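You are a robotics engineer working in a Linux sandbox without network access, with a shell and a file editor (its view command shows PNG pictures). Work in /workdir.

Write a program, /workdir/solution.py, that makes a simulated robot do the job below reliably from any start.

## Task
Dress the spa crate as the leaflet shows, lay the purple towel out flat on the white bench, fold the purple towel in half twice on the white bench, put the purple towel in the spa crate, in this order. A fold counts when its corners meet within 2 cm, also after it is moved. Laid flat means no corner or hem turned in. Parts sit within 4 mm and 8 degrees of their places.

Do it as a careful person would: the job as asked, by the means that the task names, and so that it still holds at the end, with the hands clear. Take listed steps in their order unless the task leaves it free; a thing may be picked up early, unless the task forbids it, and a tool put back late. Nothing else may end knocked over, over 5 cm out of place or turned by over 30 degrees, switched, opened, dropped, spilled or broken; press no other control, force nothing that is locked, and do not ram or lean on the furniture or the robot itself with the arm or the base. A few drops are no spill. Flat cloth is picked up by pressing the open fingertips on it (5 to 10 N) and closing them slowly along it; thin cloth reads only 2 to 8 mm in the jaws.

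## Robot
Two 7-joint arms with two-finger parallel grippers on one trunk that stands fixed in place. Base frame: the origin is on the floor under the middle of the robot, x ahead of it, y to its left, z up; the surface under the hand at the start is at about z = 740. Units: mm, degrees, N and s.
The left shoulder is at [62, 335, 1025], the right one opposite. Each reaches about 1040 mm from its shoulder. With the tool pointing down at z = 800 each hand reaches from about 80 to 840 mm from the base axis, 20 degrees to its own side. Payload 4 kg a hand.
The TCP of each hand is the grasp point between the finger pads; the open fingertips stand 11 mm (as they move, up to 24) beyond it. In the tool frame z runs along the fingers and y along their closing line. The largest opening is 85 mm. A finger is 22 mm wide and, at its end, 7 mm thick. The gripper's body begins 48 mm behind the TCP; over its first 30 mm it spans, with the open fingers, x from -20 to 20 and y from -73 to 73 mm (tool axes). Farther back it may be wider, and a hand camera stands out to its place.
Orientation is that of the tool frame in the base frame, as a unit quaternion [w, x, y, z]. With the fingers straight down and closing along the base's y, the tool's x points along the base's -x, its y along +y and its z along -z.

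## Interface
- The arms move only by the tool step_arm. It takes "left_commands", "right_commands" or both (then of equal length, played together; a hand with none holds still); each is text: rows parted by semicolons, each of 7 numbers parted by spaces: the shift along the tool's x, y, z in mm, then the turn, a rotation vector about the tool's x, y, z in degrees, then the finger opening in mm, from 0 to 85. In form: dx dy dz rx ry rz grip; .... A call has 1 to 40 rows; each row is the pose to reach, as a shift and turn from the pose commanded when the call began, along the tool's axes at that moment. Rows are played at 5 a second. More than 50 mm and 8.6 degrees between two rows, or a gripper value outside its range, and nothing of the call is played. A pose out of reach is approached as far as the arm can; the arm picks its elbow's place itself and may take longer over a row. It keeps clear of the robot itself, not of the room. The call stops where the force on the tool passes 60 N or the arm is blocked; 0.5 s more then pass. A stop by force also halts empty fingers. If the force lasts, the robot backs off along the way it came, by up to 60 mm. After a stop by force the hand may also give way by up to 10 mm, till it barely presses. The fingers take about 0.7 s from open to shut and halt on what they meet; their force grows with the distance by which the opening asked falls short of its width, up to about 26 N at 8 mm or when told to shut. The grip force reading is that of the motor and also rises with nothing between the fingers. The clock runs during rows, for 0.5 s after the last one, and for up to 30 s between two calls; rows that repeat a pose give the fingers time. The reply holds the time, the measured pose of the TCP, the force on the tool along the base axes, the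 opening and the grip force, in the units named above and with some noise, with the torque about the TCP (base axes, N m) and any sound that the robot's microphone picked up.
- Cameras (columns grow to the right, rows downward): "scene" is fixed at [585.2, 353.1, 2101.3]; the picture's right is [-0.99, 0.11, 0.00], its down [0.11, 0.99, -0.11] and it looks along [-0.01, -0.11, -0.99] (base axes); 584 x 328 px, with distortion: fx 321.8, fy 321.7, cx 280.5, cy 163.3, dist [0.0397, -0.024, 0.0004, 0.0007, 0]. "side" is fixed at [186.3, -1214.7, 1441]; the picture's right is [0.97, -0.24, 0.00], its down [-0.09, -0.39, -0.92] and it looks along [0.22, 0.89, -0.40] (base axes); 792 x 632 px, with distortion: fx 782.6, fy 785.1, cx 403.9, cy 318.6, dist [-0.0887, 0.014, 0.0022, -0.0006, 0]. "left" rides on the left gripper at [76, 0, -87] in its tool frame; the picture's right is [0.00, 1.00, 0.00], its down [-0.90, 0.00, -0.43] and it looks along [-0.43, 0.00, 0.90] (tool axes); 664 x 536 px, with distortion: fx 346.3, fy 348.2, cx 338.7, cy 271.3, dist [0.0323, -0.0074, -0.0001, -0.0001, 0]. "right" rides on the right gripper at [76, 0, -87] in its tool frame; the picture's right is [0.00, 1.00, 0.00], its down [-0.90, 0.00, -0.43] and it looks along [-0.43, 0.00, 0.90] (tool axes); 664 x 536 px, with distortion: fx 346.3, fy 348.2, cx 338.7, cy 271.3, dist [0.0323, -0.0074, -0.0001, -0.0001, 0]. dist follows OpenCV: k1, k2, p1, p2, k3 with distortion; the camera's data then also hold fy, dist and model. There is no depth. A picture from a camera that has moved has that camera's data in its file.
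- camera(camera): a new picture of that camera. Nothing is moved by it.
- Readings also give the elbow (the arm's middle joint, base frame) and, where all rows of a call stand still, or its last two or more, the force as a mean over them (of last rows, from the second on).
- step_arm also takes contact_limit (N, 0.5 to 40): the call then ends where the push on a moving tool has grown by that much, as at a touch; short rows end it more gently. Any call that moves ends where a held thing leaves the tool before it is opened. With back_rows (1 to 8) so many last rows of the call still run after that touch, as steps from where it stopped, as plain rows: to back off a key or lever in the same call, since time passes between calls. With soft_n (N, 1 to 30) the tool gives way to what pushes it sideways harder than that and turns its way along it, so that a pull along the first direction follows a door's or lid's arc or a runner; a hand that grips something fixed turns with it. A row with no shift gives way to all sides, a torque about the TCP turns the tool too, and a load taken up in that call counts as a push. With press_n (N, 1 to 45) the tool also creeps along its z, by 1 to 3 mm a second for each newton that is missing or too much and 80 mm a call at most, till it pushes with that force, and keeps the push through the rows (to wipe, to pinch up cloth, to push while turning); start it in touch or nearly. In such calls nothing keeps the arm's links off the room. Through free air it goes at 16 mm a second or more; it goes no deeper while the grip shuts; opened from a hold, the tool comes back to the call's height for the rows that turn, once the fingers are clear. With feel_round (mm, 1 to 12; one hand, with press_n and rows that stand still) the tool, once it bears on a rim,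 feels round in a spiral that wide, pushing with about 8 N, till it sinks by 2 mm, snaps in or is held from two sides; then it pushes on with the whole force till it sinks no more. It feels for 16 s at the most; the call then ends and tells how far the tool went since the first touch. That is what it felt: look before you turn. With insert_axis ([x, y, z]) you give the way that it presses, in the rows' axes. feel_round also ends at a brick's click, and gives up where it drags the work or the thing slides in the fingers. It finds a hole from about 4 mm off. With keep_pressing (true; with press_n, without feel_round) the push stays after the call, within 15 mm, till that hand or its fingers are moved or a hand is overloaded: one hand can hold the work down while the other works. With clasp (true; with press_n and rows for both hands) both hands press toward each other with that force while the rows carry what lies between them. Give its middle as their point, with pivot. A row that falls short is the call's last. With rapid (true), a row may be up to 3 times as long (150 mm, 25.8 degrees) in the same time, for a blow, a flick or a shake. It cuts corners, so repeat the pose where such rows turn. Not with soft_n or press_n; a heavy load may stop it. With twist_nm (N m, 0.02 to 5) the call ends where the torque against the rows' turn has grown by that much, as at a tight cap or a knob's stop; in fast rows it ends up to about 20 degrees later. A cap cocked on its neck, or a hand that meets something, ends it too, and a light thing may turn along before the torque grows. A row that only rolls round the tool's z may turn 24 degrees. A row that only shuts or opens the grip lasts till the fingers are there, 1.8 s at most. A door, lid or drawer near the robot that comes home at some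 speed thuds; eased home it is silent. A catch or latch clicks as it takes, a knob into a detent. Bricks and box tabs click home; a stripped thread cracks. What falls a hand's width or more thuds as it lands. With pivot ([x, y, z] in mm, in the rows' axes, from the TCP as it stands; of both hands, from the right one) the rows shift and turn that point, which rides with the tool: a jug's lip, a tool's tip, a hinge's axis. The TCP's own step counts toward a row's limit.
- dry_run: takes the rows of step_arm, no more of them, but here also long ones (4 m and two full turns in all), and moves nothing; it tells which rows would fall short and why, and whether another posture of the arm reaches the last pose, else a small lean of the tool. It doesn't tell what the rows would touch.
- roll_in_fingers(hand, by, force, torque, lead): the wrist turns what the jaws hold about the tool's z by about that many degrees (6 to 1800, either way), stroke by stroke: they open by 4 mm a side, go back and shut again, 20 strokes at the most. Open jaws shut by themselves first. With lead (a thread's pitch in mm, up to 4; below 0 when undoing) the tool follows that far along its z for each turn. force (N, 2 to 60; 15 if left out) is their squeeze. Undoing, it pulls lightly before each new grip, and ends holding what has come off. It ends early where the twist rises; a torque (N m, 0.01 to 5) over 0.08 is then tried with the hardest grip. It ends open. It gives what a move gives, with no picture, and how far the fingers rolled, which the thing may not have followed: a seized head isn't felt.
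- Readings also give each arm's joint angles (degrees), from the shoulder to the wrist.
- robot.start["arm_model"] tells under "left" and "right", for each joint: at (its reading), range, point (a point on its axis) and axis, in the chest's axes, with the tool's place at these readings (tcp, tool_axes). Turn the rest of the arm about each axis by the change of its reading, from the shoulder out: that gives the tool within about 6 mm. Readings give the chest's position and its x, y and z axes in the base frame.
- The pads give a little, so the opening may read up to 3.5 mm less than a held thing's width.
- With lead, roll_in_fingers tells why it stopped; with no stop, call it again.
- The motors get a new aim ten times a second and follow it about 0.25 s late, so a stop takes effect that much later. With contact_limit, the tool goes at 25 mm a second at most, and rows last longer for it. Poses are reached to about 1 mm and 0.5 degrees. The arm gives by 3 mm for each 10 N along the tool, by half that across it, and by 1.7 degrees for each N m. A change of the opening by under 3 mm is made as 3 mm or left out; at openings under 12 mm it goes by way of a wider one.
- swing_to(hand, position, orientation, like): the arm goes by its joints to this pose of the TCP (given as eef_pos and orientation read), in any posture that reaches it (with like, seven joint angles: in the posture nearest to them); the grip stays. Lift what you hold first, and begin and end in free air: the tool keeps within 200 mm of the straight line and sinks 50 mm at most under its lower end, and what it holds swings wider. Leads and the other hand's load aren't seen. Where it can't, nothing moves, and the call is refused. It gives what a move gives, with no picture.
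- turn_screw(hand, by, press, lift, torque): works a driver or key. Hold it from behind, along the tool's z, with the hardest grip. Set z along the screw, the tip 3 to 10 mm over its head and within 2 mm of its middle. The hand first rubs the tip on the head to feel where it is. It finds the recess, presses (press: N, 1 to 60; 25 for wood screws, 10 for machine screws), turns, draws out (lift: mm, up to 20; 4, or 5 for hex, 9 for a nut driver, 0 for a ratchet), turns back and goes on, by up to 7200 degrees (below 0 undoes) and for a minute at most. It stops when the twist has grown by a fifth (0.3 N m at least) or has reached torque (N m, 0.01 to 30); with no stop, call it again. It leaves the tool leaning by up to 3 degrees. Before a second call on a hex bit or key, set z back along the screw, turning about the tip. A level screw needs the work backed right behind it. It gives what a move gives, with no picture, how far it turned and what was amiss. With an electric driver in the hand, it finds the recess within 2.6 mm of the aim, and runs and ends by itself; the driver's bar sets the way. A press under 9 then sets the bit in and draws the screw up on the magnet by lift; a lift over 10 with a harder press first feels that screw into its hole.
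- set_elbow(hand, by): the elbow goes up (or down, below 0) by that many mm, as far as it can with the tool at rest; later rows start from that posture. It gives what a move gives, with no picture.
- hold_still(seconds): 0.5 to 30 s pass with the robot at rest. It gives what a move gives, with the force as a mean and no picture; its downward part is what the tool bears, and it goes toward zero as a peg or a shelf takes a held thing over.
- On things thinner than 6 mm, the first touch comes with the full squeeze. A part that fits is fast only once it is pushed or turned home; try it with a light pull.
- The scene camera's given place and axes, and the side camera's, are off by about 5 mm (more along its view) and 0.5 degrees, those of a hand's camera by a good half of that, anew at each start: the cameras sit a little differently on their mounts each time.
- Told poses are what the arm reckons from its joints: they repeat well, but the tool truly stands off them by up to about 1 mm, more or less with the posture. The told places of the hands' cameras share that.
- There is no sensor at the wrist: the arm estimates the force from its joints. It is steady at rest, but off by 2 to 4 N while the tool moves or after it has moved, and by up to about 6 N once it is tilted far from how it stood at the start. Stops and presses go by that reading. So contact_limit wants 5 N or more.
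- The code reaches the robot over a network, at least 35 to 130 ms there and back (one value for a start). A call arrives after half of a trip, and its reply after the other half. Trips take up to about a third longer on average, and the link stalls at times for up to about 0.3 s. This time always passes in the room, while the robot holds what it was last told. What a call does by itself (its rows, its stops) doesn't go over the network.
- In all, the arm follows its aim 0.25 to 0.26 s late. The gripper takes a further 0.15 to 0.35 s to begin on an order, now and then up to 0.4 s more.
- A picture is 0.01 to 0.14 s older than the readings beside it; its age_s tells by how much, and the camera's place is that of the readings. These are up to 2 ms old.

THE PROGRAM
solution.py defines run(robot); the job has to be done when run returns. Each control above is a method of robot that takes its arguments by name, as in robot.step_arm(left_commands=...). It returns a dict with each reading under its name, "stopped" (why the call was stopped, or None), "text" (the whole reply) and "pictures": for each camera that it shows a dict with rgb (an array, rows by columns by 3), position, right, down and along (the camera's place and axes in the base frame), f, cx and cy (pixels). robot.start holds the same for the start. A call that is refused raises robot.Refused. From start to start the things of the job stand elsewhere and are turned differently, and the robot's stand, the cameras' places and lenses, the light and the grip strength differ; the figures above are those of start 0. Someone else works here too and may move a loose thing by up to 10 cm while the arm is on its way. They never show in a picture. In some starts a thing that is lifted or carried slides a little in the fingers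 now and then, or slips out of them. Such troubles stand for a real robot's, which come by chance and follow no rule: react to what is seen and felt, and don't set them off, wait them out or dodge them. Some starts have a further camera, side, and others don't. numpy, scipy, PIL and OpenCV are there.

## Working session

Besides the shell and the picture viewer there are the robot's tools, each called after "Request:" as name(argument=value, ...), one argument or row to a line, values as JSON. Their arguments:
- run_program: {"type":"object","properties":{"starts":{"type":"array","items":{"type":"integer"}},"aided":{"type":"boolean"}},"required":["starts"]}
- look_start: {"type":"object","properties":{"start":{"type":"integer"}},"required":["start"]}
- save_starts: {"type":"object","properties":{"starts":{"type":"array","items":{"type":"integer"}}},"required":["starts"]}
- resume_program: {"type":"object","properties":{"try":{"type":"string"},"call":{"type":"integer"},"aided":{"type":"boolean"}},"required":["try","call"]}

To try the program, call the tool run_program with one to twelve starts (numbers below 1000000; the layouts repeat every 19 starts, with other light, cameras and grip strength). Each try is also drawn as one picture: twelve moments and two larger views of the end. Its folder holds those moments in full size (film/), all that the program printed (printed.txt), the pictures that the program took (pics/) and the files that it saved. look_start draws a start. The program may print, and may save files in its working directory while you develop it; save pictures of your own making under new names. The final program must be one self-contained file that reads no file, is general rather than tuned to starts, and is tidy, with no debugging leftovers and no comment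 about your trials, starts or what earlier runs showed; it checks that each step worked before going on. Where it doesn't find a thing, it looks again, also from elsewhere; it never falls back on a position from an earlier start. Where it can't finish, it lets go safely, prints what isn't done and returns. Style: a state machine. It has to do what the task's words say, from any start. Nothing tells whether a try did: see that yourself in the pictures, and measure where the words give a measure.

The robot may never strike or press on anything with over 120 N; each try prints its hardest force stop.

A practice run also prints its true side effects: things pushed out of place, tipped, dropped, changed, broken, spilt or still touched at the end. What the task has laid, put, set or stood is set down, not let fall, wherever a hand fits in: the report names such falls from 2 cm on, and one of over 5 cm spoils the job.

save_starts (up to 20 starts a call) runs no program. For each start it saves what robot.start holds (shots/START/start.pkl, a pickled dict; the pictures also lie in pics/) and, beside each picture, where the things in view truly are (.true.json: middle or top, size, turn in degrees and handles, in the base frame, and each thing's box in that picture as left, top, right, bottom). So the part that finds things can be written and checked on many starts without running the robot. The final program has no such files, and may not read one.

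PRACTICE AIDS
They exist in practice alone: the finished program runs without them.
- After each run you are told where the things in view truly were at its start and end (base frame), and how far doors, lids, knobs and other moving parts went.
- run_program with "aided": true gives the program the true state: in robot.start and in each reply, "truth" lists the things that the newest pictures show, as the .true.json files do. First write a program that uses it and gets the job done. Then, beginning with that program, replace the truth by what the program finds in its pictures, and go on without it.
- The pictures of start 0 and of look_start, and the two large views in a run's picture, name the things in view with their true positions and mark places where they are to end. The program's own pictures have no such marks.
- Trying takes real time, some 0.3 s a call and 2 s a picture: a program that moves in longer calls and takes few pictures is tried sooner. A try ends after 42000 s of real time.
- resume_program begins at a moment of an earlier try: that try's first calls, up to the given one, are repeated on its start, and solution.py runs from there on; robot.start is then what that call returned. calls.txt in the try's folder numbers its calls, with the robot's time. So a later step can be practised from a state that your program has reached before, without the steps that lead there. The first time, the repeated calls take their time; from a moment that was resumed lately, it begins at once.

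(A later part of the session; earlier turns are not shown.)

```bash
cd /workdir && wc -l src/*.py exp.py && cat src/h_fold.py
```

```text
   175 src/a_base.py
   181 src/b_view.py
    93 src/c_crate.py
   226 src/d_parts.py
   249 src/e_plan.py
   295 src/e_towel.py
   157 src/f_rig.py
   335 src/g_dress.py
   368 src/h_fold.py
   182 src/x_dbg.py
     4 src/x_ids.py
    62 exp.py
  2327 total


# ---------------------------------------------------------------- the job: the towel

HANG = np.array([520.0, 385.0, 1375.0])
CATCH = np.array([550.0, 400.0, 910.0])
CATCH_AXES = tool_axes(88, 72)
TUNE = dict(open1=48, flap1=27, shear=11, lean1=22, z1=6, rest2=7, bite2=52, inset2=55, flap2=55, lean2=20, z2=15, rest3=16, bite3=64, inset3=40, alpha3=0, z3=15, lean3=0, tip3=12)


class Lost(Exception):
    """The towel is not where it was seen, or not in the fingers."""


class TowelHands(Lookout):
    """Seeing, taking, carrying and laying down cloth."""

    def obstacles(self):
        return [*SURROUNDINGS, *self.scene.things()]

    def see_towel(self):
        """Looks from two sides, or more, until the whole outline shows."""
        views = []
        for _ in range(6):
            place = at(np.clip(self.towel_place[:2], (380, -50), (700, 600)), BENCH_Z)
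            views = views[-2:] + [self.view("left", place, 520, 12, views[-2:], grip=85)]
            outline = Outline(views)
            if outline.area and outline.whole and len(views) > 1:
                self.outline, self.towel_place = outline, outline.middle
                return outline
            if not outline.area:
                self.park(*HANDS)
                outline, views = Outline([self.rig.look("scene")]), []
            self.towel_place = 0.6 * outline.middle + 0.4 * outline.unseen if outline.area else at((450, 500), BENCH_Z)
        raise GiveUp("the towel doesn't show")

    def pinch(self, pinches, least=1.5):
        """Presses the open fingers on the cloth and sweeps the outer finger up to the inner one."""
        rig, rows = self.rig, {}
        for hand, pinch in pinches.items():
            there = rig.travel({hand: pinch.tool(pinch.opening).moved(80 * UP)}, CLEAR_Z + 35, self.scene.solids(), pinch.opening)
            if not there or self.outline.mismatch(rig.look(hand), pinch.spot) > 0.2:
                raise Lost
            rows[hand] = [(pinch.tool(pinch.opening).moved(z * UP), pinch.opening) for z in (55, 37, 23, 13, 6, 1, -1, -1)]
        rig.play(rows)
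        self.pressed = [(round(float(rig.force(hand)[2])), round(float(rig.pose(hand).p[2] - rows[hand][-1][0].p[2]), 1)) for hand in rows]
        for hand, pinch in pinches.items():
            start, shut = rig.pose(hand) @ pinch.tool(pinch.opening).inv(), 4 + 0.6 * pinch.rest
            widths = np.linspace(pinch.opening, shut + 8, int(pinch.opening - shut - 8) // 6 + 1)[1:]
            steps = [(width, width) for width in widths] + [(shut + more, 0) for more in (4, 1, 0, 0)]
            rows[hand] = [(start @ pinch.tool(width), grip) for width, grip in steps]
        rig.play(rows)
        self.check_hold(*pinches, least=least)
        rig.together({hand: [rig.pose(hand).moved(28 * UP)] for hand in pinches}, 14)

    def check_hold(self, *hands, least=0.8):
        if min(map(self.rig.opening, hands)) < least:
            raise Lost

    def carry(self, paths, step=25.0):
        """Carries cloth along {hand: [(point, the camera's side, swing), ...]}."""
        rig, poses = self.rig, {hand: [] for hand in paths}
        for hand, path in paths.items():
            pose = rig.pose(hand)
            for point, side, swing in path:
                pose = carry_pose(rig.arms[hand], self.obstacles(), point, side, swing, 45 * (point[2] < BENCH_Z + 35), pose)[0]
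                poses[hand].append(pose)
        for _ in range(3):
            stopped = rig.together(poses, step)
            self.check_hold(*paths)
            if not stopped:
                return
            if "left the tool" not in stopped:
                break
            first = np.argmin(sum(norm(Pose.stack(poses[hand]).p - rig.pose(hand).p) for hand in poses))
            poses = {hand: poses[hand][first:] for hand in poses}
        raise Lost

    def held_point(self, hand):
        return self.rig.pose(hand).apply(tip_reach(0) * UP)

    def release(self, ways, opening, tip=0.0):
        """One finger stays put on the cloth while the other opens along the hand's way and lets the edge down; then both rise."""
        rig, rows = self.rig, {}
        for hand, way in ways.items():
            here, now = rig.pose(hand), rig.opening(hand)
            rear = -np.sign(here.R[:, 1] @ way)
            pin, widths = here.apply((0, rear * now / 2, tip_reach(now))), np.arange(max(13, now + 4), opening + 5, 5).clip(0, 85)
            rows[hand] = []
            for width in [widths[0], *widths, widths[-1], widths[-1]]:
                axes = from_rotvec(np.cross(way, UP) * tip * width / opening) @ here.R
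                rows[hand].append((Pose(pin - axes @ (0, rear * width / 2, tip_reach(width)), axes), width))
        rig.play(rows)
        self.stage("open", ways)
        rig.play({hand: [(track[-1][0].moved(z * UP), track[-1][1]) for z in (4, 10, 20, 35, 55, 80, 110)] for hand, track in rows.items()})

    def stage(self, name, ways):
        pass

    def drop_hold(self, hand):
        self.release({hand: unit(at(self.rig.pose(hand).R[:, 1], 0))}, self.rig.opening(hand) + 30, 12)

    def lay(self, frame, span, depth, flanks):
        """Trails the cloth that hangs between the hands out on the bench, and lets go."""
        trail = frame.R[:, 0]

        def paths(stations, swing):
            return {hand: [(frame.apply((back, side * span / 2, height)), frame.yaw + flanks[hand], swing * trail)
                           for back, height in stations] for hand, side in zip(HANDS, (1, -1))}

        stations = lay_path(depth)
        self.carry(paths(stations[:1] + (0, 25), 10), 35)
        self.rig.note(self.rig.robot.hold_still(seconds=1.0))
        self.carry(paths(stations, 10))
        self.release({hand: -trail for hand in HANDS}, BITE + 13, 12)
        self.towel_place = frame.apply((depth / 2, 0, 0))

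    def lay_down(self):
        """Lays down what the hands still hold of the towel, and lifts them clear."""
        rig = self.rig
        shut = [hand for hand in HANDS if rig.grip[hand] == 0]
        holding = [hand for hand in shut if rig.opening(hand) > 0.8]
        high = any(self.held_point(hand)[2] > BENCH_Z + 40 for hand in holding)
        for hand in HANDS:
            if hand in shut and not (high and hand == holding[0]):
                self.drop_hold(hand)
            if high and hand != holding[0]:
                self.park(hand)
        if high:
            hand = holding[0]
            point, side = self.held_point(hand), bearing(rig.pose(hand).R[:, 1]) + 90
            for point in (at(point, max(point[2], 1000)), at((520, 470), 1000), at((330, 440), BENCH_Z + 15)):
                rig.move(hand, carry_pose(rig.arms[hand], self.obstacles(), point, side)[0], step=30)
            self.drop_hold(hand)
            self.towel_place = at((450, 460), BENCH_Z)


class Folder(TowelHands):
    """The states that spread the towel, fold it and put it in the crate."""

    folds, laid_areas = 0, ()

    def let_down(self):
        self.lay_down()
        return self.study

    def study(self):
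        """Chooses the next step from the towel's outline."""
        self.count("handling the towel", 40)
        outline = self.see_towel()
        if self.scene.crate_holds(outline.middle):
            return self.check_stowed
        if self.folds and outline.is_folded(self.folds):
            return self.fold_across if self.folds == 1 else self.stow
        self.folds = 0
        if outline.is_flat():
            return self.fold_lengthwise
        self.pair, doubt = outline.long_edge()
        stuck = len(self.laid_areas) > 1 and outline.area < min(self.laid_areas[-2] + 4000, 0.9 * LONG * SHORT)
        return self.spread if doubt < 3 and outline.area > 0.42 * LONG * SHORT and not stuck else self.hang

    def hang(self):
        """Takes the tip that stands out the most and holds the towel up by it."""
        rig, outline, options = self.rig, self.outline, []
        for tip in outline.tips:
            pinch = plan_pinch(rig.arms["left"], self.obstacles(), tip.place + 44 * tip.inward, -tip.inward, 52, turns=(0, 25, -25))
            spot = tuple(np.round(tip.place[:2] / 40))
            options.append((pinch.merit + norm(tip.place - outline.middle) - 0.5 * max(tip.angle - 95, 0) - 40 * self.tries[spot], spot, pinch))
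        _, spot, pinch = max(options, key=lambda option: option[0])
        self.tries[spot] += 1
        self.pinch({"left": pinch})
        rig.shift("left", 45 * UP, step=20)
        return self.hold_up

    def hold_up(self):
        self.check_hold("left")
        self.rig.travel({"left": finger_pose(HANG, tool_axes(10, 35))}, 0, self.scene.solids(), step=35)
        self.check_hold("left")
        return self.catch

    def catch(self):
        """The lowest point of the hanging towel is a corner: the right hand takes it."""
        rig, solids, low, offsets = self.rig, self.scene.solids(), CATCH + 20 * UP, [105, -70]
        ahead, beside = unit(at(CATCH_AXES[:, 2], 0)), CATCH_AXES[:, 1]
        for _ in range(4):
            views, held = [], self.held_point("left")
            for offset in offsets:
                rig.travel({"right": Pose(low - 185 * ahead + offset * beside + 85 * UP, CATCH_AXES)}, 0, solids, 85)
                views.append(rig.look("right"))
            self.check_hold("left")
            seen, offsets = lowest_point(views, held), offsets[::-1]
            if seen is None:
                low = at(held, 930 + 90 * (low[2] < 980))
                continue
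            low, tool = seen, Pose(seen + 28 * UP, CATCH_AXES).backed(-6)
            path = [tool.backed(110).moved(-20 * UP), tool.backed(20).moved(-15 * UP), tool]
            top = at(held + CATCH - low, min(held[2] + CATCH[2] - low[2], HANG[2]))
            if comfort(rig.arms["right"], Pose.stack(path), 85, solids).min() < -10 and norm(top - held) > 25:
                self.carry({"left": [(top, 10, 0 * UP)]}, 10)
                low = low + top - held
            else:
                rig.move("right", *path, step=20, rest=1)
                rig.set_grip("right", 16, rows=6)
                rig.set_grip("right", 0)
                if rig.opening("right") > 1.5:
                    return self.lay_out
                rig.set_grip("right", 85)
                rig.move("right", path[0], step=20)
            rig.note(rig.robot.hold_still(seconds=4.0))
        raise Lost

    def lay_out(self):
        """Lays the towel down between the two points that the hands have taken."""
        rig = self.rig
        span, depth = norm(self.held_point("left") - self.held_point("right")) - 5, LONG * SHORT / DIAGONAL
        frame = plan_lay(rig.arms, self.scene, np.array([(-25, -span / 2 - 20), (depth, -100), (depth, 100), (-25, span / 2 + 20)]))
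        self.lay(frame, span, depth, {"left": 0, "right": 90})
        self.laid_areas, self.tries["taking a hem"] = (), 0
        return self.study

    def spread(self):
        """Takes the two ends of a long hem and lays the towel out from it."""
        rig, tips = self.rig, sorted(self.pair, key=lambda tip: -tip.place @ heading(80))
        along, depth = unit(tips[0].place - tips[1].place), SHORT - BITE
        inward = np.cross(UP, along) * np.sign(np.cross(UP, along) @ (self.outline.middle - tips[0].place))
        insets = [np.clip(40 / np.tan(np.radians(min(tip.angle, 89))), 22, 45) for tip in tips]
        span = min(norm(tips[0].place - tips[1].place) + 14, LONG) - sum(insets)
        frame = plan_lay(rig.arms, self.scene, np.array([(-BITE, -LONG / 2), (depth, -LONG / 2), (depth, LONG / 2), (-BITE, LONG / 2)]))
        pinches = {}
        for hand, tip, inset, side in zip(HANDS, tips, insets, (1, -1)):
            hem = tip.arm(-side * along)
            square = np.cross(UP, hem) * np.sign(np.cross(UP, hem) @ tip.inward)
            turned = turn(UP, frame.yaw + 90 - bearing(along)) @ -square
            later = [(frame.apply((back, side * span / 2, height)), turned) for back, height in lay_path(depth)[[0, -1]]]
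            pinches[hand] = plan_pinch(rig.arms[hand], self.obstacles(), tip.place + inset * hem + BITE * square, -square, BITE + 11,
                                       turns=(0, 20, -20), later=later)
        self.tries["taking a hem"] += 1
        if min(pinch.merit for pinch in pinches.values()) < -50 or self.tries["taking a hem"] > 3:
            return self.hang
        self.pinch(pinches)
        del self.tries["taking a hem"]
        flanks = {hand: 90 * np.round(wrap(pinches[hand].side - bearing(along) + 90) / 90) for hand in HANDS}
        if max(tip.flaw for tip in tips) > 1:
            high = int(tips[1].angle < tips[0].angle)
            low = frame.apply((170, (2 * high - 1) * 70, 110))
            points = {HANDS[1 - high]: low, HANDS[high]: low + (1 - 2 * high) * 150 * frame.R[:, 1] + 290 * UP}
            self.carry({hand: [(points[hand], frame.yaw + flanks[hand], 0 * UP)] for hand in HANDS}, 35)
        self.lay(frame, span, depth, flanks)
        self.laid_areas += (self.outline.area,)
        return self.study

    def fold_lengthwise(self):
        """Both hands take the near corners to the far ones."""
        rig, (frame, _), tips = self.rig, self.outline.box, self.outline.corners()
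        ahead, left = frame.R.T[:2]
        near, self.under, pinches = dict(zip(HANDS, tips[1::-1])), dict(zip(HANDS, (tip.place for tip in tips[:1:-1]))), {}
        for hand, side in zip(HANDS, (1, -1)):
            spot = near[hand].place + INSET * near[hand].arm(-side * left) + BITE * near[hand].arm(ahead)
            pinches[hand] = plan_pinch(rig.arms[hand], self.obstacles(), spot, -ahead, TUNE["open1"], later=[(spot + 205 * ahead, -ahead)])
        self.pinch(pinches)
        self.carry({hand: [(pinch.spot + way * ahead + height * UP, pinch.side, 0 * UP) for way, height in ((22, 40), (100, 90), (145, 74))]
                    for hand, pinch in pinches.items()}, 18)
        for hand, side in zip(HANDS, (1, -1)):
            seen = Outline([rig.look(hand)]).square_corner(self.under[hand], (ahead, side * left), 35)
            self.under[hand] = self.under[hand] if seen is None else seen
        self.close_fold(pinches, ahead, left, TUNE["flap1"])
        self.folds, self.towel_place = 1, frame.apply((SHORT / 4, 0, 0))
        return self.study

    def close_fold(self, pinches, ahead, left, flap):
        """Lays the held corners on those of the lower half."""
        stations = (12, 38, 0.6), (0, 17, 1), (0, TUNE["z1"], 1)
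        goals = {hand: self.under[hand] + (TUNE["shear"] - side * INSET) * left - flap * ahead for hand, side in zip(HANDS, (1, -1))}
        self.carry({hand: [(goals[hand] - back * ahead + height * UP, pinch.side, share * TUNE["lean1"] * ahead) for back, height, share in stations]
                    for hand, pinch in pinches.items()}, 18)
        self.release({hand: ahead for hand in HANDS}, 44)

    def fold_across(self):
        """The left hand takes the strip's near end, draws the strip toward the crate as it lifts, and lays it on the far end."""
        rig, (frame, _), tips, bite = self.rig, self.outline.box, self.outline.corners(), TUNE["bite2"]
        ahead, left = frame.R.T[:2]
        corner = self.outline.square_corner(tips[2].place, (ahead, -left), 40)
        spot = (tips[2].place if corner is None else corner) - TUNE["inset2"] * ahead + bite * left
        later = [(spot + 200 * left + 25 * UP, -left)]
        pinch = plan_pinch(rig.arms["left"], self.obstacles(), spot, -left, bite + 13, TUNE["rest2"], later=later)
        self.pinch({"left": pinch}, least=5)
        self.carry({"left": [(pinch.spot + way * left + height * UP, pinch.side, 0 * UP) for way, height in ((0, 175), (120, 150))]}, 20)
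        end = Outline([rig.look("left")], CLOTH_Z + 6).square_corner(tips[3].place - 110 * left, (ahead, left), 70)
        if end is None:
            raise Lost
        goal = end - TUNE["inset2"] * ahead - TUNE["flap2"] * left
        self.carry({"left": [(goal - back * left + height * UP, pinch.side, share * TUNE["lean2"] * left)
                             for back, height, share in ((100, 125, 0), (20, 60, 0.6), (0, 29, 1), (0, TUNE["z2"], 1))]}, 15)
        self.release({"left": left}, bite + 13)
        self.folds, self.towel_place = 2, goal - 60 * left
        return self.study

    def stow(self):
        """Takes the folded towel where its corners meet, and trails it into the crate."""
        rig, arm, (frame, size) = self.rig, self.rig.arms["left"], self.outline.box
        inside = np.array([TUNE["inset3"], TUNE["bite3"], 0])
        hold = Pose(frame.inv().apply(self.outline.corners()[3].place) - inside, turn(UP, 90 - TUNE["alpha3"]))
        outward, start = hold.R[:, 0], frame @ hold
        tail, depth = inside @ outward, (hold.p + at(size / 2, 0)) @ outward
        self.watch_crate("left")
        solids, options = self.obstacles(), []
        for yaw, across in product((0, 180), (20, 30, 40)):
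            place = Pose((across, 3, FLOOR), turn(UP, yaw)) @ hold
            goal = self.scene.crate @ place
            later = [(goal.apply(point), goal.R[:, 0]) for point in ((0, 0, 15), (-depth, 0, 330))]
            pinch = plan_pinch(arm, solids, start.p, start.R[:, 0], tail + 13, TUNE["rest3"], later=later)
            options.append((pinch.merit - 0.4 * abs(across - 30) - 0.05 * yaw, pinch, place))
        _, pinch, place = max(options, key=lambda option: option[0])
        self.pinch({"left": pinch}, least=11)
        self.carry({"left": [(start.apply((70 - depth, 0, depth + more)), pinch.side, 0 * UP) for more in (0, 160)]}, 20)
        for _ in range(3):
            goal = self.scene.crate @ place
            side = pinch.side + wrap(goal.yaw - start.yaw)
            over = carry_pose(arm, solids, goal.apply((12 - depth, 0, depth + 155)), side)[0]
            self.towel_place = goal.p
            rig.travel({"left": over}, 0, solids, step=25)
            self.check_hold("left")
            view = rig.look("left")
            if not (self.crate_has_moved(view) and self.follow_crate(view)):
                break
        stations = (depth - 12, depth + 50), (depth - 12, depth + 5), (depth - 50, depth - 25), (50, 60), (6, 28), (0, TUNE["z3"])
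        self.carry({"left": [(goal.apply((-back, 0, height)), side, TUNE["lean3"] * (back < 51) * goal.R[:, 0]) for back, height in stations]}, 15)
        self.release({"left": goal.R[:, 0]}, tail - 12, TUNE["tip3"])
        self.towel_place = self.scene.crate.p
        return self.study

    def check_stowed(self):
        """Sees that the towel lies within the crate's walls, still folded."""
        self.watch_crate("left")
        if self.folds == 2 and self.outline.is_folded(2) and self.scene.crate_holds(self.outline.rim):
            return self.check_job
        return self.fetch

    def fetch(self):
        """Takes the towel out of the crate again by its middle."""
        self.count("putting the towel in the crate", 4)
        outline, self.folds = self.outline, 0
        spot = at(outline.grid.xy.reshape(-1, 2)[outline.depth.argmax()], BENCH_Z + FLOOR + 8)
        pinch = plan_pinch(self.rig.arms["left"], self.obstacles(), spot, outline.box[0].R[:, 1], 50, turns=(0, 90, 180, -90))
        self.pinch({"left": pinch})
        self.carry({"left": [(spot + height * UP, pinch.side, 0 * UP) for height in (250, 350)]}, 20)
        return self.let_down


# ---------------------------------------------------------------- the job as a whole

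class Job(Dresser, Folder):
    """Runs the states, one after the other, from the survey to the last check."""

    def turn_to_towel(self):
        if self.scene.towel:
            self.towel_place, self.scene.towel = self.scene.towel.pose.p, None
        return self.study

    def check_job(self):
        """Sees that the parts have stayed in their places while the towel was handled."""
        views = []
        for part in PARTS:
            if not self.confirm(part, "left", views):
                self.count("keeping the crate dressed", 2)
                return self.choose_part
        self.park(*HANDS)
        return None
```

```bash
cd /workdir && cat exp.py && cat src/x_dbg.py
```

```text
def run(robot):
    K = [1, 4, 3, 5, 6, 8, 9, 11, 12, 14, 17, 18].index(START)
    job = Job(Spy(robot)); N = Counter(); rig = job.rig
    f1, f2, f3 = job.fold_lengthwise, job.fold_across, job.stow
    def staged(f, way, **layers):
        STAGE[0] = way, layers
        try: return f()
        finally: STAGE[0] = None
    def fold_lengthwise():
        n = K + N['f1']; N['f1'] += 1; N['a1'] = 0
        TUNE['open1'], TUNE['flap1'] = ((48, 27), (31, 34))[n % 2]; TUNE['lean1'] = (16, 28)[n // 2 % 2]; log('TUNE', TUNE['open1'], TUNE['lean1'])
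        return staged(f1, job.outline.box[0].R[:, 0], left=[1, 0], right=[2, 3])
    def top_pinches(ahead, left, k, opening):
        spots = {h: at(k[i] - 24 * s * left - BITE * ahead, 748) for h, i, s in (('left', 1, 1), ('right', 2, -1))}
        return {h: plan_pinch(rig.arms[h], job.obstacles(), p, ahead, opening) for h, p in spots.items()}
    def adjust1():
        N['a1'] += 1; ahead, left = job.outline.box[0].R.T[:2]; k = tcorners()[LAYERS]
        pinches = top_pinches(ahead, left, k, 48); log('  ADJ1 z 8 high 1'); job.under = dict(left=at(k[0], 740), right=at(k[3], 740))
        def act():
            job.pinch(pinches)
            job.carry({h: [(at(p.spot - 45 * ahead, 812), p.side, 0 * UP)] for h, p in pinches.items()}, 18)
            job.close_fold(pinches, ahead, left, 29)
        staged(act, ahead, left=[1, 0], right=[2, 3])
        return job.study
    def unfold1():
        N['u'] += 1; ahead, left = job.outline.box[0].R.T[:2]; k = tcorners()[LAYERS]
        pinches = top_pinches(ahead, left, k, 48); job.pinch(pinches)
        if max(map(rig.opening, HANDS)) > 6.5: log('  two layers'); N['u'] -= 0.6; raise Lost
        job.carry({h: [(at(p.spot, 740) - b * ahead + u * UP, p.side, sw * ahead) for b, u, sw in ((20, 40, 0), (100, 92, 0), (150, 75, 5), (200, 38, 6), (213, 17, 6), (213, 4, 6))] for h, p in pinches.items()}, 18)
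        job.release({h: -ahead for h in HANDS}, BITE + 13, 12); job.folds = 0
        return job.study
    def fold_across():
        k = tcorners()[LAYERS]; ahead, left = job.outline.box[0].R.T[:2]
        close_views(job, (k[0], k[3]))
        e = max(norm((k[1] - k[0] - 7 * left)[:2]), norm((k[2] - k[3] - 13 * left)[:2]))
        if N['u'] < 2.5 and rig.robot.t < 410: return unfold1
        if N['a1'] < 2 and e > 8 and rig.robot.t < 540: return adjust1
        TUNE['lean2'] = (14, 26)[K % 2]; log('TUNE', TUNE['lean2'])
        return staged(f2, left, left=[2, 3, 1, 0])
    def tune3():
        TUNE['lean3'], TUNE['tip3'], TUNE['z3'] = ((18, 0, 13), (-15, 15, 10), (0, 12, 22))[(K + N['s']) % 3]; log('TUNE', TUNE['lean3'], TUNE['tip3'], TUNE['z3'])
    def bench_stow():
        tune3(); N['s'] += 1; x, y = pack_frame(job.outline); F, size = job.outline.box; c = job.outline.square_corner(job.outline.corners()[3].place, (x, y), 40)
        c = job.outline.corners()[3].place if c is None else c; spot = c - 40 * x - 64 * y; depth = size[1] - 64
        p = plan_pinch(rig.arms['left'], job.obstacles(), spot, y, 77, 16)
        def act():
            job.pinch({'left': p}, least=9)
            job.carry({'left': [(spot + (70 - depth) * y + (depth + m) * UP, p.side, 0 * UP) for m in (0, 110)]}, 20)
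            st = (depth - 12, depth + 50), (depth - 12, depth + 5), (depth - 50, depth - 25), (50, 60), (6, 28), (0, TUNE['z3'])
            job.carry({'left': [(spot - b * y + h * UP, p.side, TUNE['lean3'] * (b < 51) * y) for b, h in st]}, 15)
            job.release({'left': y}, 52, TUNE['tip3'])
        staged(act, y, left=[0, 1, 2, 3])
        return job.study
    def stow():
        close_views(job, [tcorners().mean(0)], (0, 35))
        if N['s'] < 3 and rig.robot.t < 650: return bench_stow
        tune3()
        return f3()
    def done():
        close_views(job, [tcorners().mean(0)], (0, 35))
    job.fold_lengthwise, job.fold_across, job.stow, job.check_stowed = fold_lengthwise, fold_across, stow, done
    drive(job, towel_only(job), 730); log('END t=%.0f' % job.rig.robot.t, tw(), gaps())


import time as _time, json as _json, traceback as _tb
_LOG = open('log.txt', 'a')
np.set_printoptions(suppress=True, linewidth=200, precision=1)
def log(*a, **k):
    print(*a, file=_LOG, flush=True)
T0 = _time.time()
KNOWN = {}; LOOKS = []; CALLS = [0]
NAMES = {'jar': 'bath salts jar', 'bottle': 'citrus lotion bottle', 'candle': 'red votive candle', 'soap': 'guest soap', 'bow': 'yellow clip bow'}
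def body(t):
    x = heading(t['yaw']); a = np.radians(t['tilt'])
    z = np.cos(a) * UP + np.sin(a) * heading(t['yaw'] - 90)
    return Pose(t['centre'], np.stack([x, np.cross(z, x), z], -1))
class Spy:
    def __init__(self, robot):
        self._r = robot; self.start = robot.start; self.Refused = robot.Refused; self.learn(robot.start); self.t = 0
    def learn(self, r):
        for t in r.get('truth', []):
            if 'centre' in t: KNOWN[t['name']] = t
    def __getattr__(self, name):
        def call(**k):
            CALLS[0] += 1
            try: r = getattr(self._r, name)(**k)
            except self.Refused as e: log('    REFUSED', name, str(e)[:150]); raise
            self.learn(r); self.t = r.get('time', self.t); text = r.get('text', '')
            flags = [w for w in ('out of reach', 'leant', 'left the tool', 'heard') if w in text]
            if (r.get('stopped') or flags) and name != 'set_elbow':
                hands = [h for h in HANDS if h + '_commands' in k or k.get('hand') == h]
                log('    #%d %s' % (CALLS[0], name), (r.get('stopped') or '').replace('stopped in ', '').replace('the force on the tool changed', 'touch')[:42], flags, [l for l in text.split('\n') if 'heard' in l or 'leant' in l][:1], *[(h[0], r[h + '_eef_pos'], r[h + '_force'], r[h + '_opening']) for h in hands])
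            if 'left_elbow' in r and norm(np.array(r['left_elbow']) - (-221, 418, 1436)) < 240: log('    elbow #%d' % CALLS[0], r['left_elbow'], r['left_eef_pos'])
            if name == 'swing_to' and self.t > 14: log('    #%d' % CALLS[0], name, k.get('hand'))
            return r
        return call
_look = Rig.look
def look(self, camera):
    v = _look(self, camera); v.n = CALLS[0]
    m = self.mount.get(camera, Pose())
    LOOKS.append(dict(n=v.n, camera=camera, opening=v.opening, mount=[m.p.tolist(), m.R.tolist()], truth=dict(KNOWN)))
    _json.dump(LOOKS, open('looks.json', 'w'))
    return v
Rig.look = look
def err(part, pose):
    t = KNOWN.get(NAMES[part.name])
    if not t or pose is None: return 'none' if pose is None else str(pose.p)
    B = body(t); return 'err %s dz %.0f dx %.0f' % (pose.p - B.p, angle_between(pose.R[:, 2], B.R[:, 2]), 0 if part.round else angle_between(pose.R[:, 0], B.R[:, 0]))
_follow = follow_part
def follow_part(part, view, pose, *a, **k):
    r = _follow(part, view, pose, *a, **k)
    log('    follow #%d' % view.n, part.name, 'from', err(part, pose), '->', err(part, r)); return r
_pose_part = pose_part
def pose_part(part, patches):
    r = _pose_part(part, patches); t = KNOWN.get(NAMES[part.name])
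    bad = t and (norm(r[0].p - t['centre']) > 4 or angle_between(r[0].R[:, 2], body(t).R[:, 2]) > 8)
    if bad and r[1] and len(patches) > 1 or part is getattr(JOB[0], 'part', None): log('    pose', [p.view.n for p in patches], part.name, err(part, r[0]), r[1], 'BAD' if bad else '')
    return r
_fit_crate = fit_crate
def fit_crate(views, crate, calibrate=False, covers=None):
    r = _fit_crate(views, crate, calibrate, covers); t = KNOWN.get('spa crate')
    if len(views) == 3 or (not calibrate and (r[2] < 0.75 * r[3] or r[2] < 70 or t and norm(r[0].p[:2] - t['centre'][:2]) > 2)):
        log('    crate', [v.n for v in views], 'err', (r[0].p - t['centre'])[:2] if t else r[0].p, 'share %d/%d' % r[2:], *(['mount', r[1].p] if calibrate else []))
    return r
JOB = [None]
def drive(job, state, limit=520):
    JOB[0] = job
    try:
        while state and job.rig.robot.t < limit:
            extra = ''
            if state.__name__ == 'take':
                t = job.transfer; a = job.scene.loose[job.part] @ t.grasp
                extra = '%s merit %.0f seat %s lean %.0f open %.0f hold %s %s' % (t.hand, t.merit, t.to_seat, angle_between(a.R[:, 2], -UP), t.take_opening, t.grasp.p, '' if t.to_seat else t.goal.p)
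            if state.__name__ not in ('choose_part', 'plan', 'study', 'let_down', 'hold_up'):
                log('%s #%d t=%.0f real=%.0f' % (state.__name__, CALLS[0], job.rig.robot.t, _time.time() - T0), getattr(getattr(job, 'part', None), 'name', ''), extra)
            try: state = state()
            except Lost:
                log('  LOST at', [l.strip().split(', ', 1)[1] for l in _tb.format_exc().splitlines() if 'File' in l][1:], [job.rig.opening(h) for h in HANDS]); state = job.let_down
    except Exception:
        log(''.join(_tb.format_exc().splitlines(True)[-6:]))
def dress_report():
    c = KNOWN.get('spa crate')
    if not c: return
    C = Pose(at(c['centre'], 740), turn(UP, c['yaw']))
    for p in PARTS:
        t = KNOWN.get(NAMES[p.name])
        if t: d = (C @ p.seat()).inv() @ body(t); log('RESULT', p.name, d.p, 'tilt', t['tilt'], '' if p.round else 'yaw %.0f' % wrap(d.yaw, 360 if p is BOW else 180))

import os as _os
import re as _re
_m = _re.search(r'(\d+)_start(\d+)', _os.getcwd()); RUN, START = (int(_m.group(1)), int(_m.group(2))) if _m else (0, 1)
def tcorners():
    t = KNOWN.get('purple towel'); return np.array(t['own_corners']) if t else np.zeros((4, 3))
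def tw():
    t = KNOWN.get('purple towel')
    return 'T %s open %.2f top %.0f' % (' '.join('%d,%d,%d' % (c[0], c[1], c[2] - 740) for c in t['own_corners']), t['lies_open'], t['top_z'] - 740) if t else ''
def gaps():
    k = tcorners(); return 'gaps ' + ' '.join('%d%d:%.0f' % (i, j, norm((k[i] - k[j])[:2])) for i, j in combinations(range(4), 2) if norm(k[i] - k[j]) < 90)
LAYERS = [0, 1, 2, 3]
def pack_frame(o):
    F = o.box[0]; q = F.inv().apply(tcorners()).mean(0)
    return F.R[:, 0] * np.sign(q[0]), F.R[:, 1] * (np.sign(q[1]) if abs(q[1]) > 40 else 1)
def offsets(o):
    k = tcorners()[LAYERS]; x, y = pack_frame(o); f = lambda d, s=1: '%+.0f,%+.0f' % (d @ x, s * d @ y)
    if norm(k[0] - k[3]) > 200: return 'STRIP far %s near %s z %s' % (f(k[1] - k[0]), f(k[2] - k[3], -1), k[:, 2] - 740)
    return 'PACK %.0f  %s z %s' % (max(norm((a - b)[:2]) for a in k for b in k), ' '.join(f(c - k[0]) for c in k[1:]), k[:, 2] - 740)
def peeks(job, o):
    x, y = pack_frame(o); c = tcorners().mean(0); ns = []
    for dx, dy, dz in ((10, 10, 230), (150, 20, 180), (70, 80, 190)):
        goal = plan_peek(job.rig.arms['left'], job.obstacles(), c + dx * x + dy * y + dz * UP, c)
        if comfort(job.rig.arms['left'], goal, 85, job.obstacles()) < -6: ns.append(0); continue
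        job.rig.travel({'left': goal}, 900, job.scene.solids(), 85)
        ns.append(job.rig.look('left').n)
    log('    peeks', ns)
def which(p):
    k = tcorners(); d = norm((k - p)[:, :2] if p[2] < 760 else k - p); return 'c%d@%.0f' % (d.argmin(), d.min())
PEEK = False
_see = TowelHands.see_towel
def see_towel(self):
    o = _see(self); pair, d = o.long_edge()
    if not self.folds and o.is_flat(): LAYERS[:] = [norm(tcorners() - o.corners()[i].place).argmin() for i in (3, 1, 0, 2)]
    log('  see #%d a%.3f box %s' % (CALLS[0], o.area / LONG / SHORT, o.box[1].round()), *([offsets(o)] if self.folds else ['doubt %.1f' % d, [which(t.place) for t in pair or ()], tw()]))
    if PEEK and self.folds == 2 and o.is_folded(2): peeks(self, o)
    return o
TowelHands.see_towel = see_towel
_pinch = TowelHands.pinch
def pinch(self, pinches, **k):
    text = ['%s %s %s lean %.0f/%.0f m%.0f' % (h[0], p.spot[:2].round(), which(p.spot), p.lean, p.roll, p.merit) for h, p in pinches.items()]; self.pressed = None
    try: _pinch(self, pinches, **k)
    finally: log('  pinch #%d' % CALLS[0], text, self.pressed, [self.rig.opening(h) for h in pinches])
TowelHands.pinch = pinch
_mis = Outline.mismatch
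def mismatch(self, view, place):
    m = _mis(self, view, place)
    if m > 0.1: log('    mismatch #%d %.2f' % (view.n, m))
    return m
Outline.mismatch = mismatch
_lowest = lowest_point
def lowest_point(views, top):
    r = _lowest(views, top); k = tcorners(); k = k[k[:, 2].argmin()]; log('    lowest #%d' % CALLS[0], k, 'err', None if r is None else (r - k).round()); return r
_release = TowelHands.release
def release(self, ways, *a, **k):
    log('  release #%d' % CALLS[0], [(h[0], self.held_point(h).round(), self.rig.opening(h), self.rig.force(h).round()) for h in ways]); _release(self, ways, *a, **k)
TowelHands.release = release
_plan_lay = plan_lay
def plan_lay(*a):
    f = _plan_lay(*a); log('  lay at', f.p[:2], '%.0f' % f.yaw); return f
def towel_only(job):
    def start():
        job.survey(); sc = job.scene
        job.towel_place, sc.towel, sc.loose = sc.towel.pose.p, None, {}
        sc.seated = {p: p.seat() for p in PARTS}; job.check_job = None
        return job.study
    return start

STAGE = [None]
def stage(self, name, ways):
    if not STAGE[0]: return
    out = []
    for hand, way in ways.items():
        n = self.rig.look(hand).n; k = tcorners()[LAYERS]; tip = self.rig.pose(hand).apply(tip_reach(self.rig.opening(hand)) * UP)
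        way = STAGE[0][0]; side = np.cross(UP, way)
        if name in ('open', 'gone'): tip = STAGE[0][1][hand + 'tip']
        STAGE[0][1][hand + 'tip'] = tip
        out.append('%s#%d o%.1f f%.0f ' % (hand[0], n, self.rig.opening(hand), self.rig.force(hand)[2]) + ' '.join('(%.0f,%.0f,%.0f)' % ((k[i] - tip) @ way, (k[i] - tip) @ side, k[i][2] - tip[2]) for i in STAGE[0][1][hand]))
    log('    stage', name, *out)
TowelHands.stage = stage
_p2, _r2 = TowelHands.pinch, TowelHands.release
def pinch2(self, pinches, **k):
    _p2(self, pinches, **k); self.stage('held', pinches)
def release2(self, ways, *a):
    self.stage('goal', ways); _r2(self, ways, *a); self.stage('gone', ways)
TowelHands.pinch, TowelHands.release = pinch2, release2
def close_views(job, points, slants=(0,)):
    ns = []
    for p in points:
        views = []
        for slant in slants: views.append(job.view('left', at(p, 748), 265, slant, views[1:])); ns.append(views[-1].n)
    log('    close', ns)
_sq = Outline.square_corner
def square_corner(self, near, outs, within):
    r = _sq(self, near, outs, within); k = tcorners(); k = k[(k[:, 2] < 768) & (norm((k - near)[:, :2]) < 90)]
    log('    square #%d' % self.views[-1].n, None if r is None else 'shift %s err %s' % (((r - near) @ np.transpose(outs)).round(), ((r - k) @ np.transpose(outs)).round().tolist())); return r
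Outline.square_corner = square_corner
```

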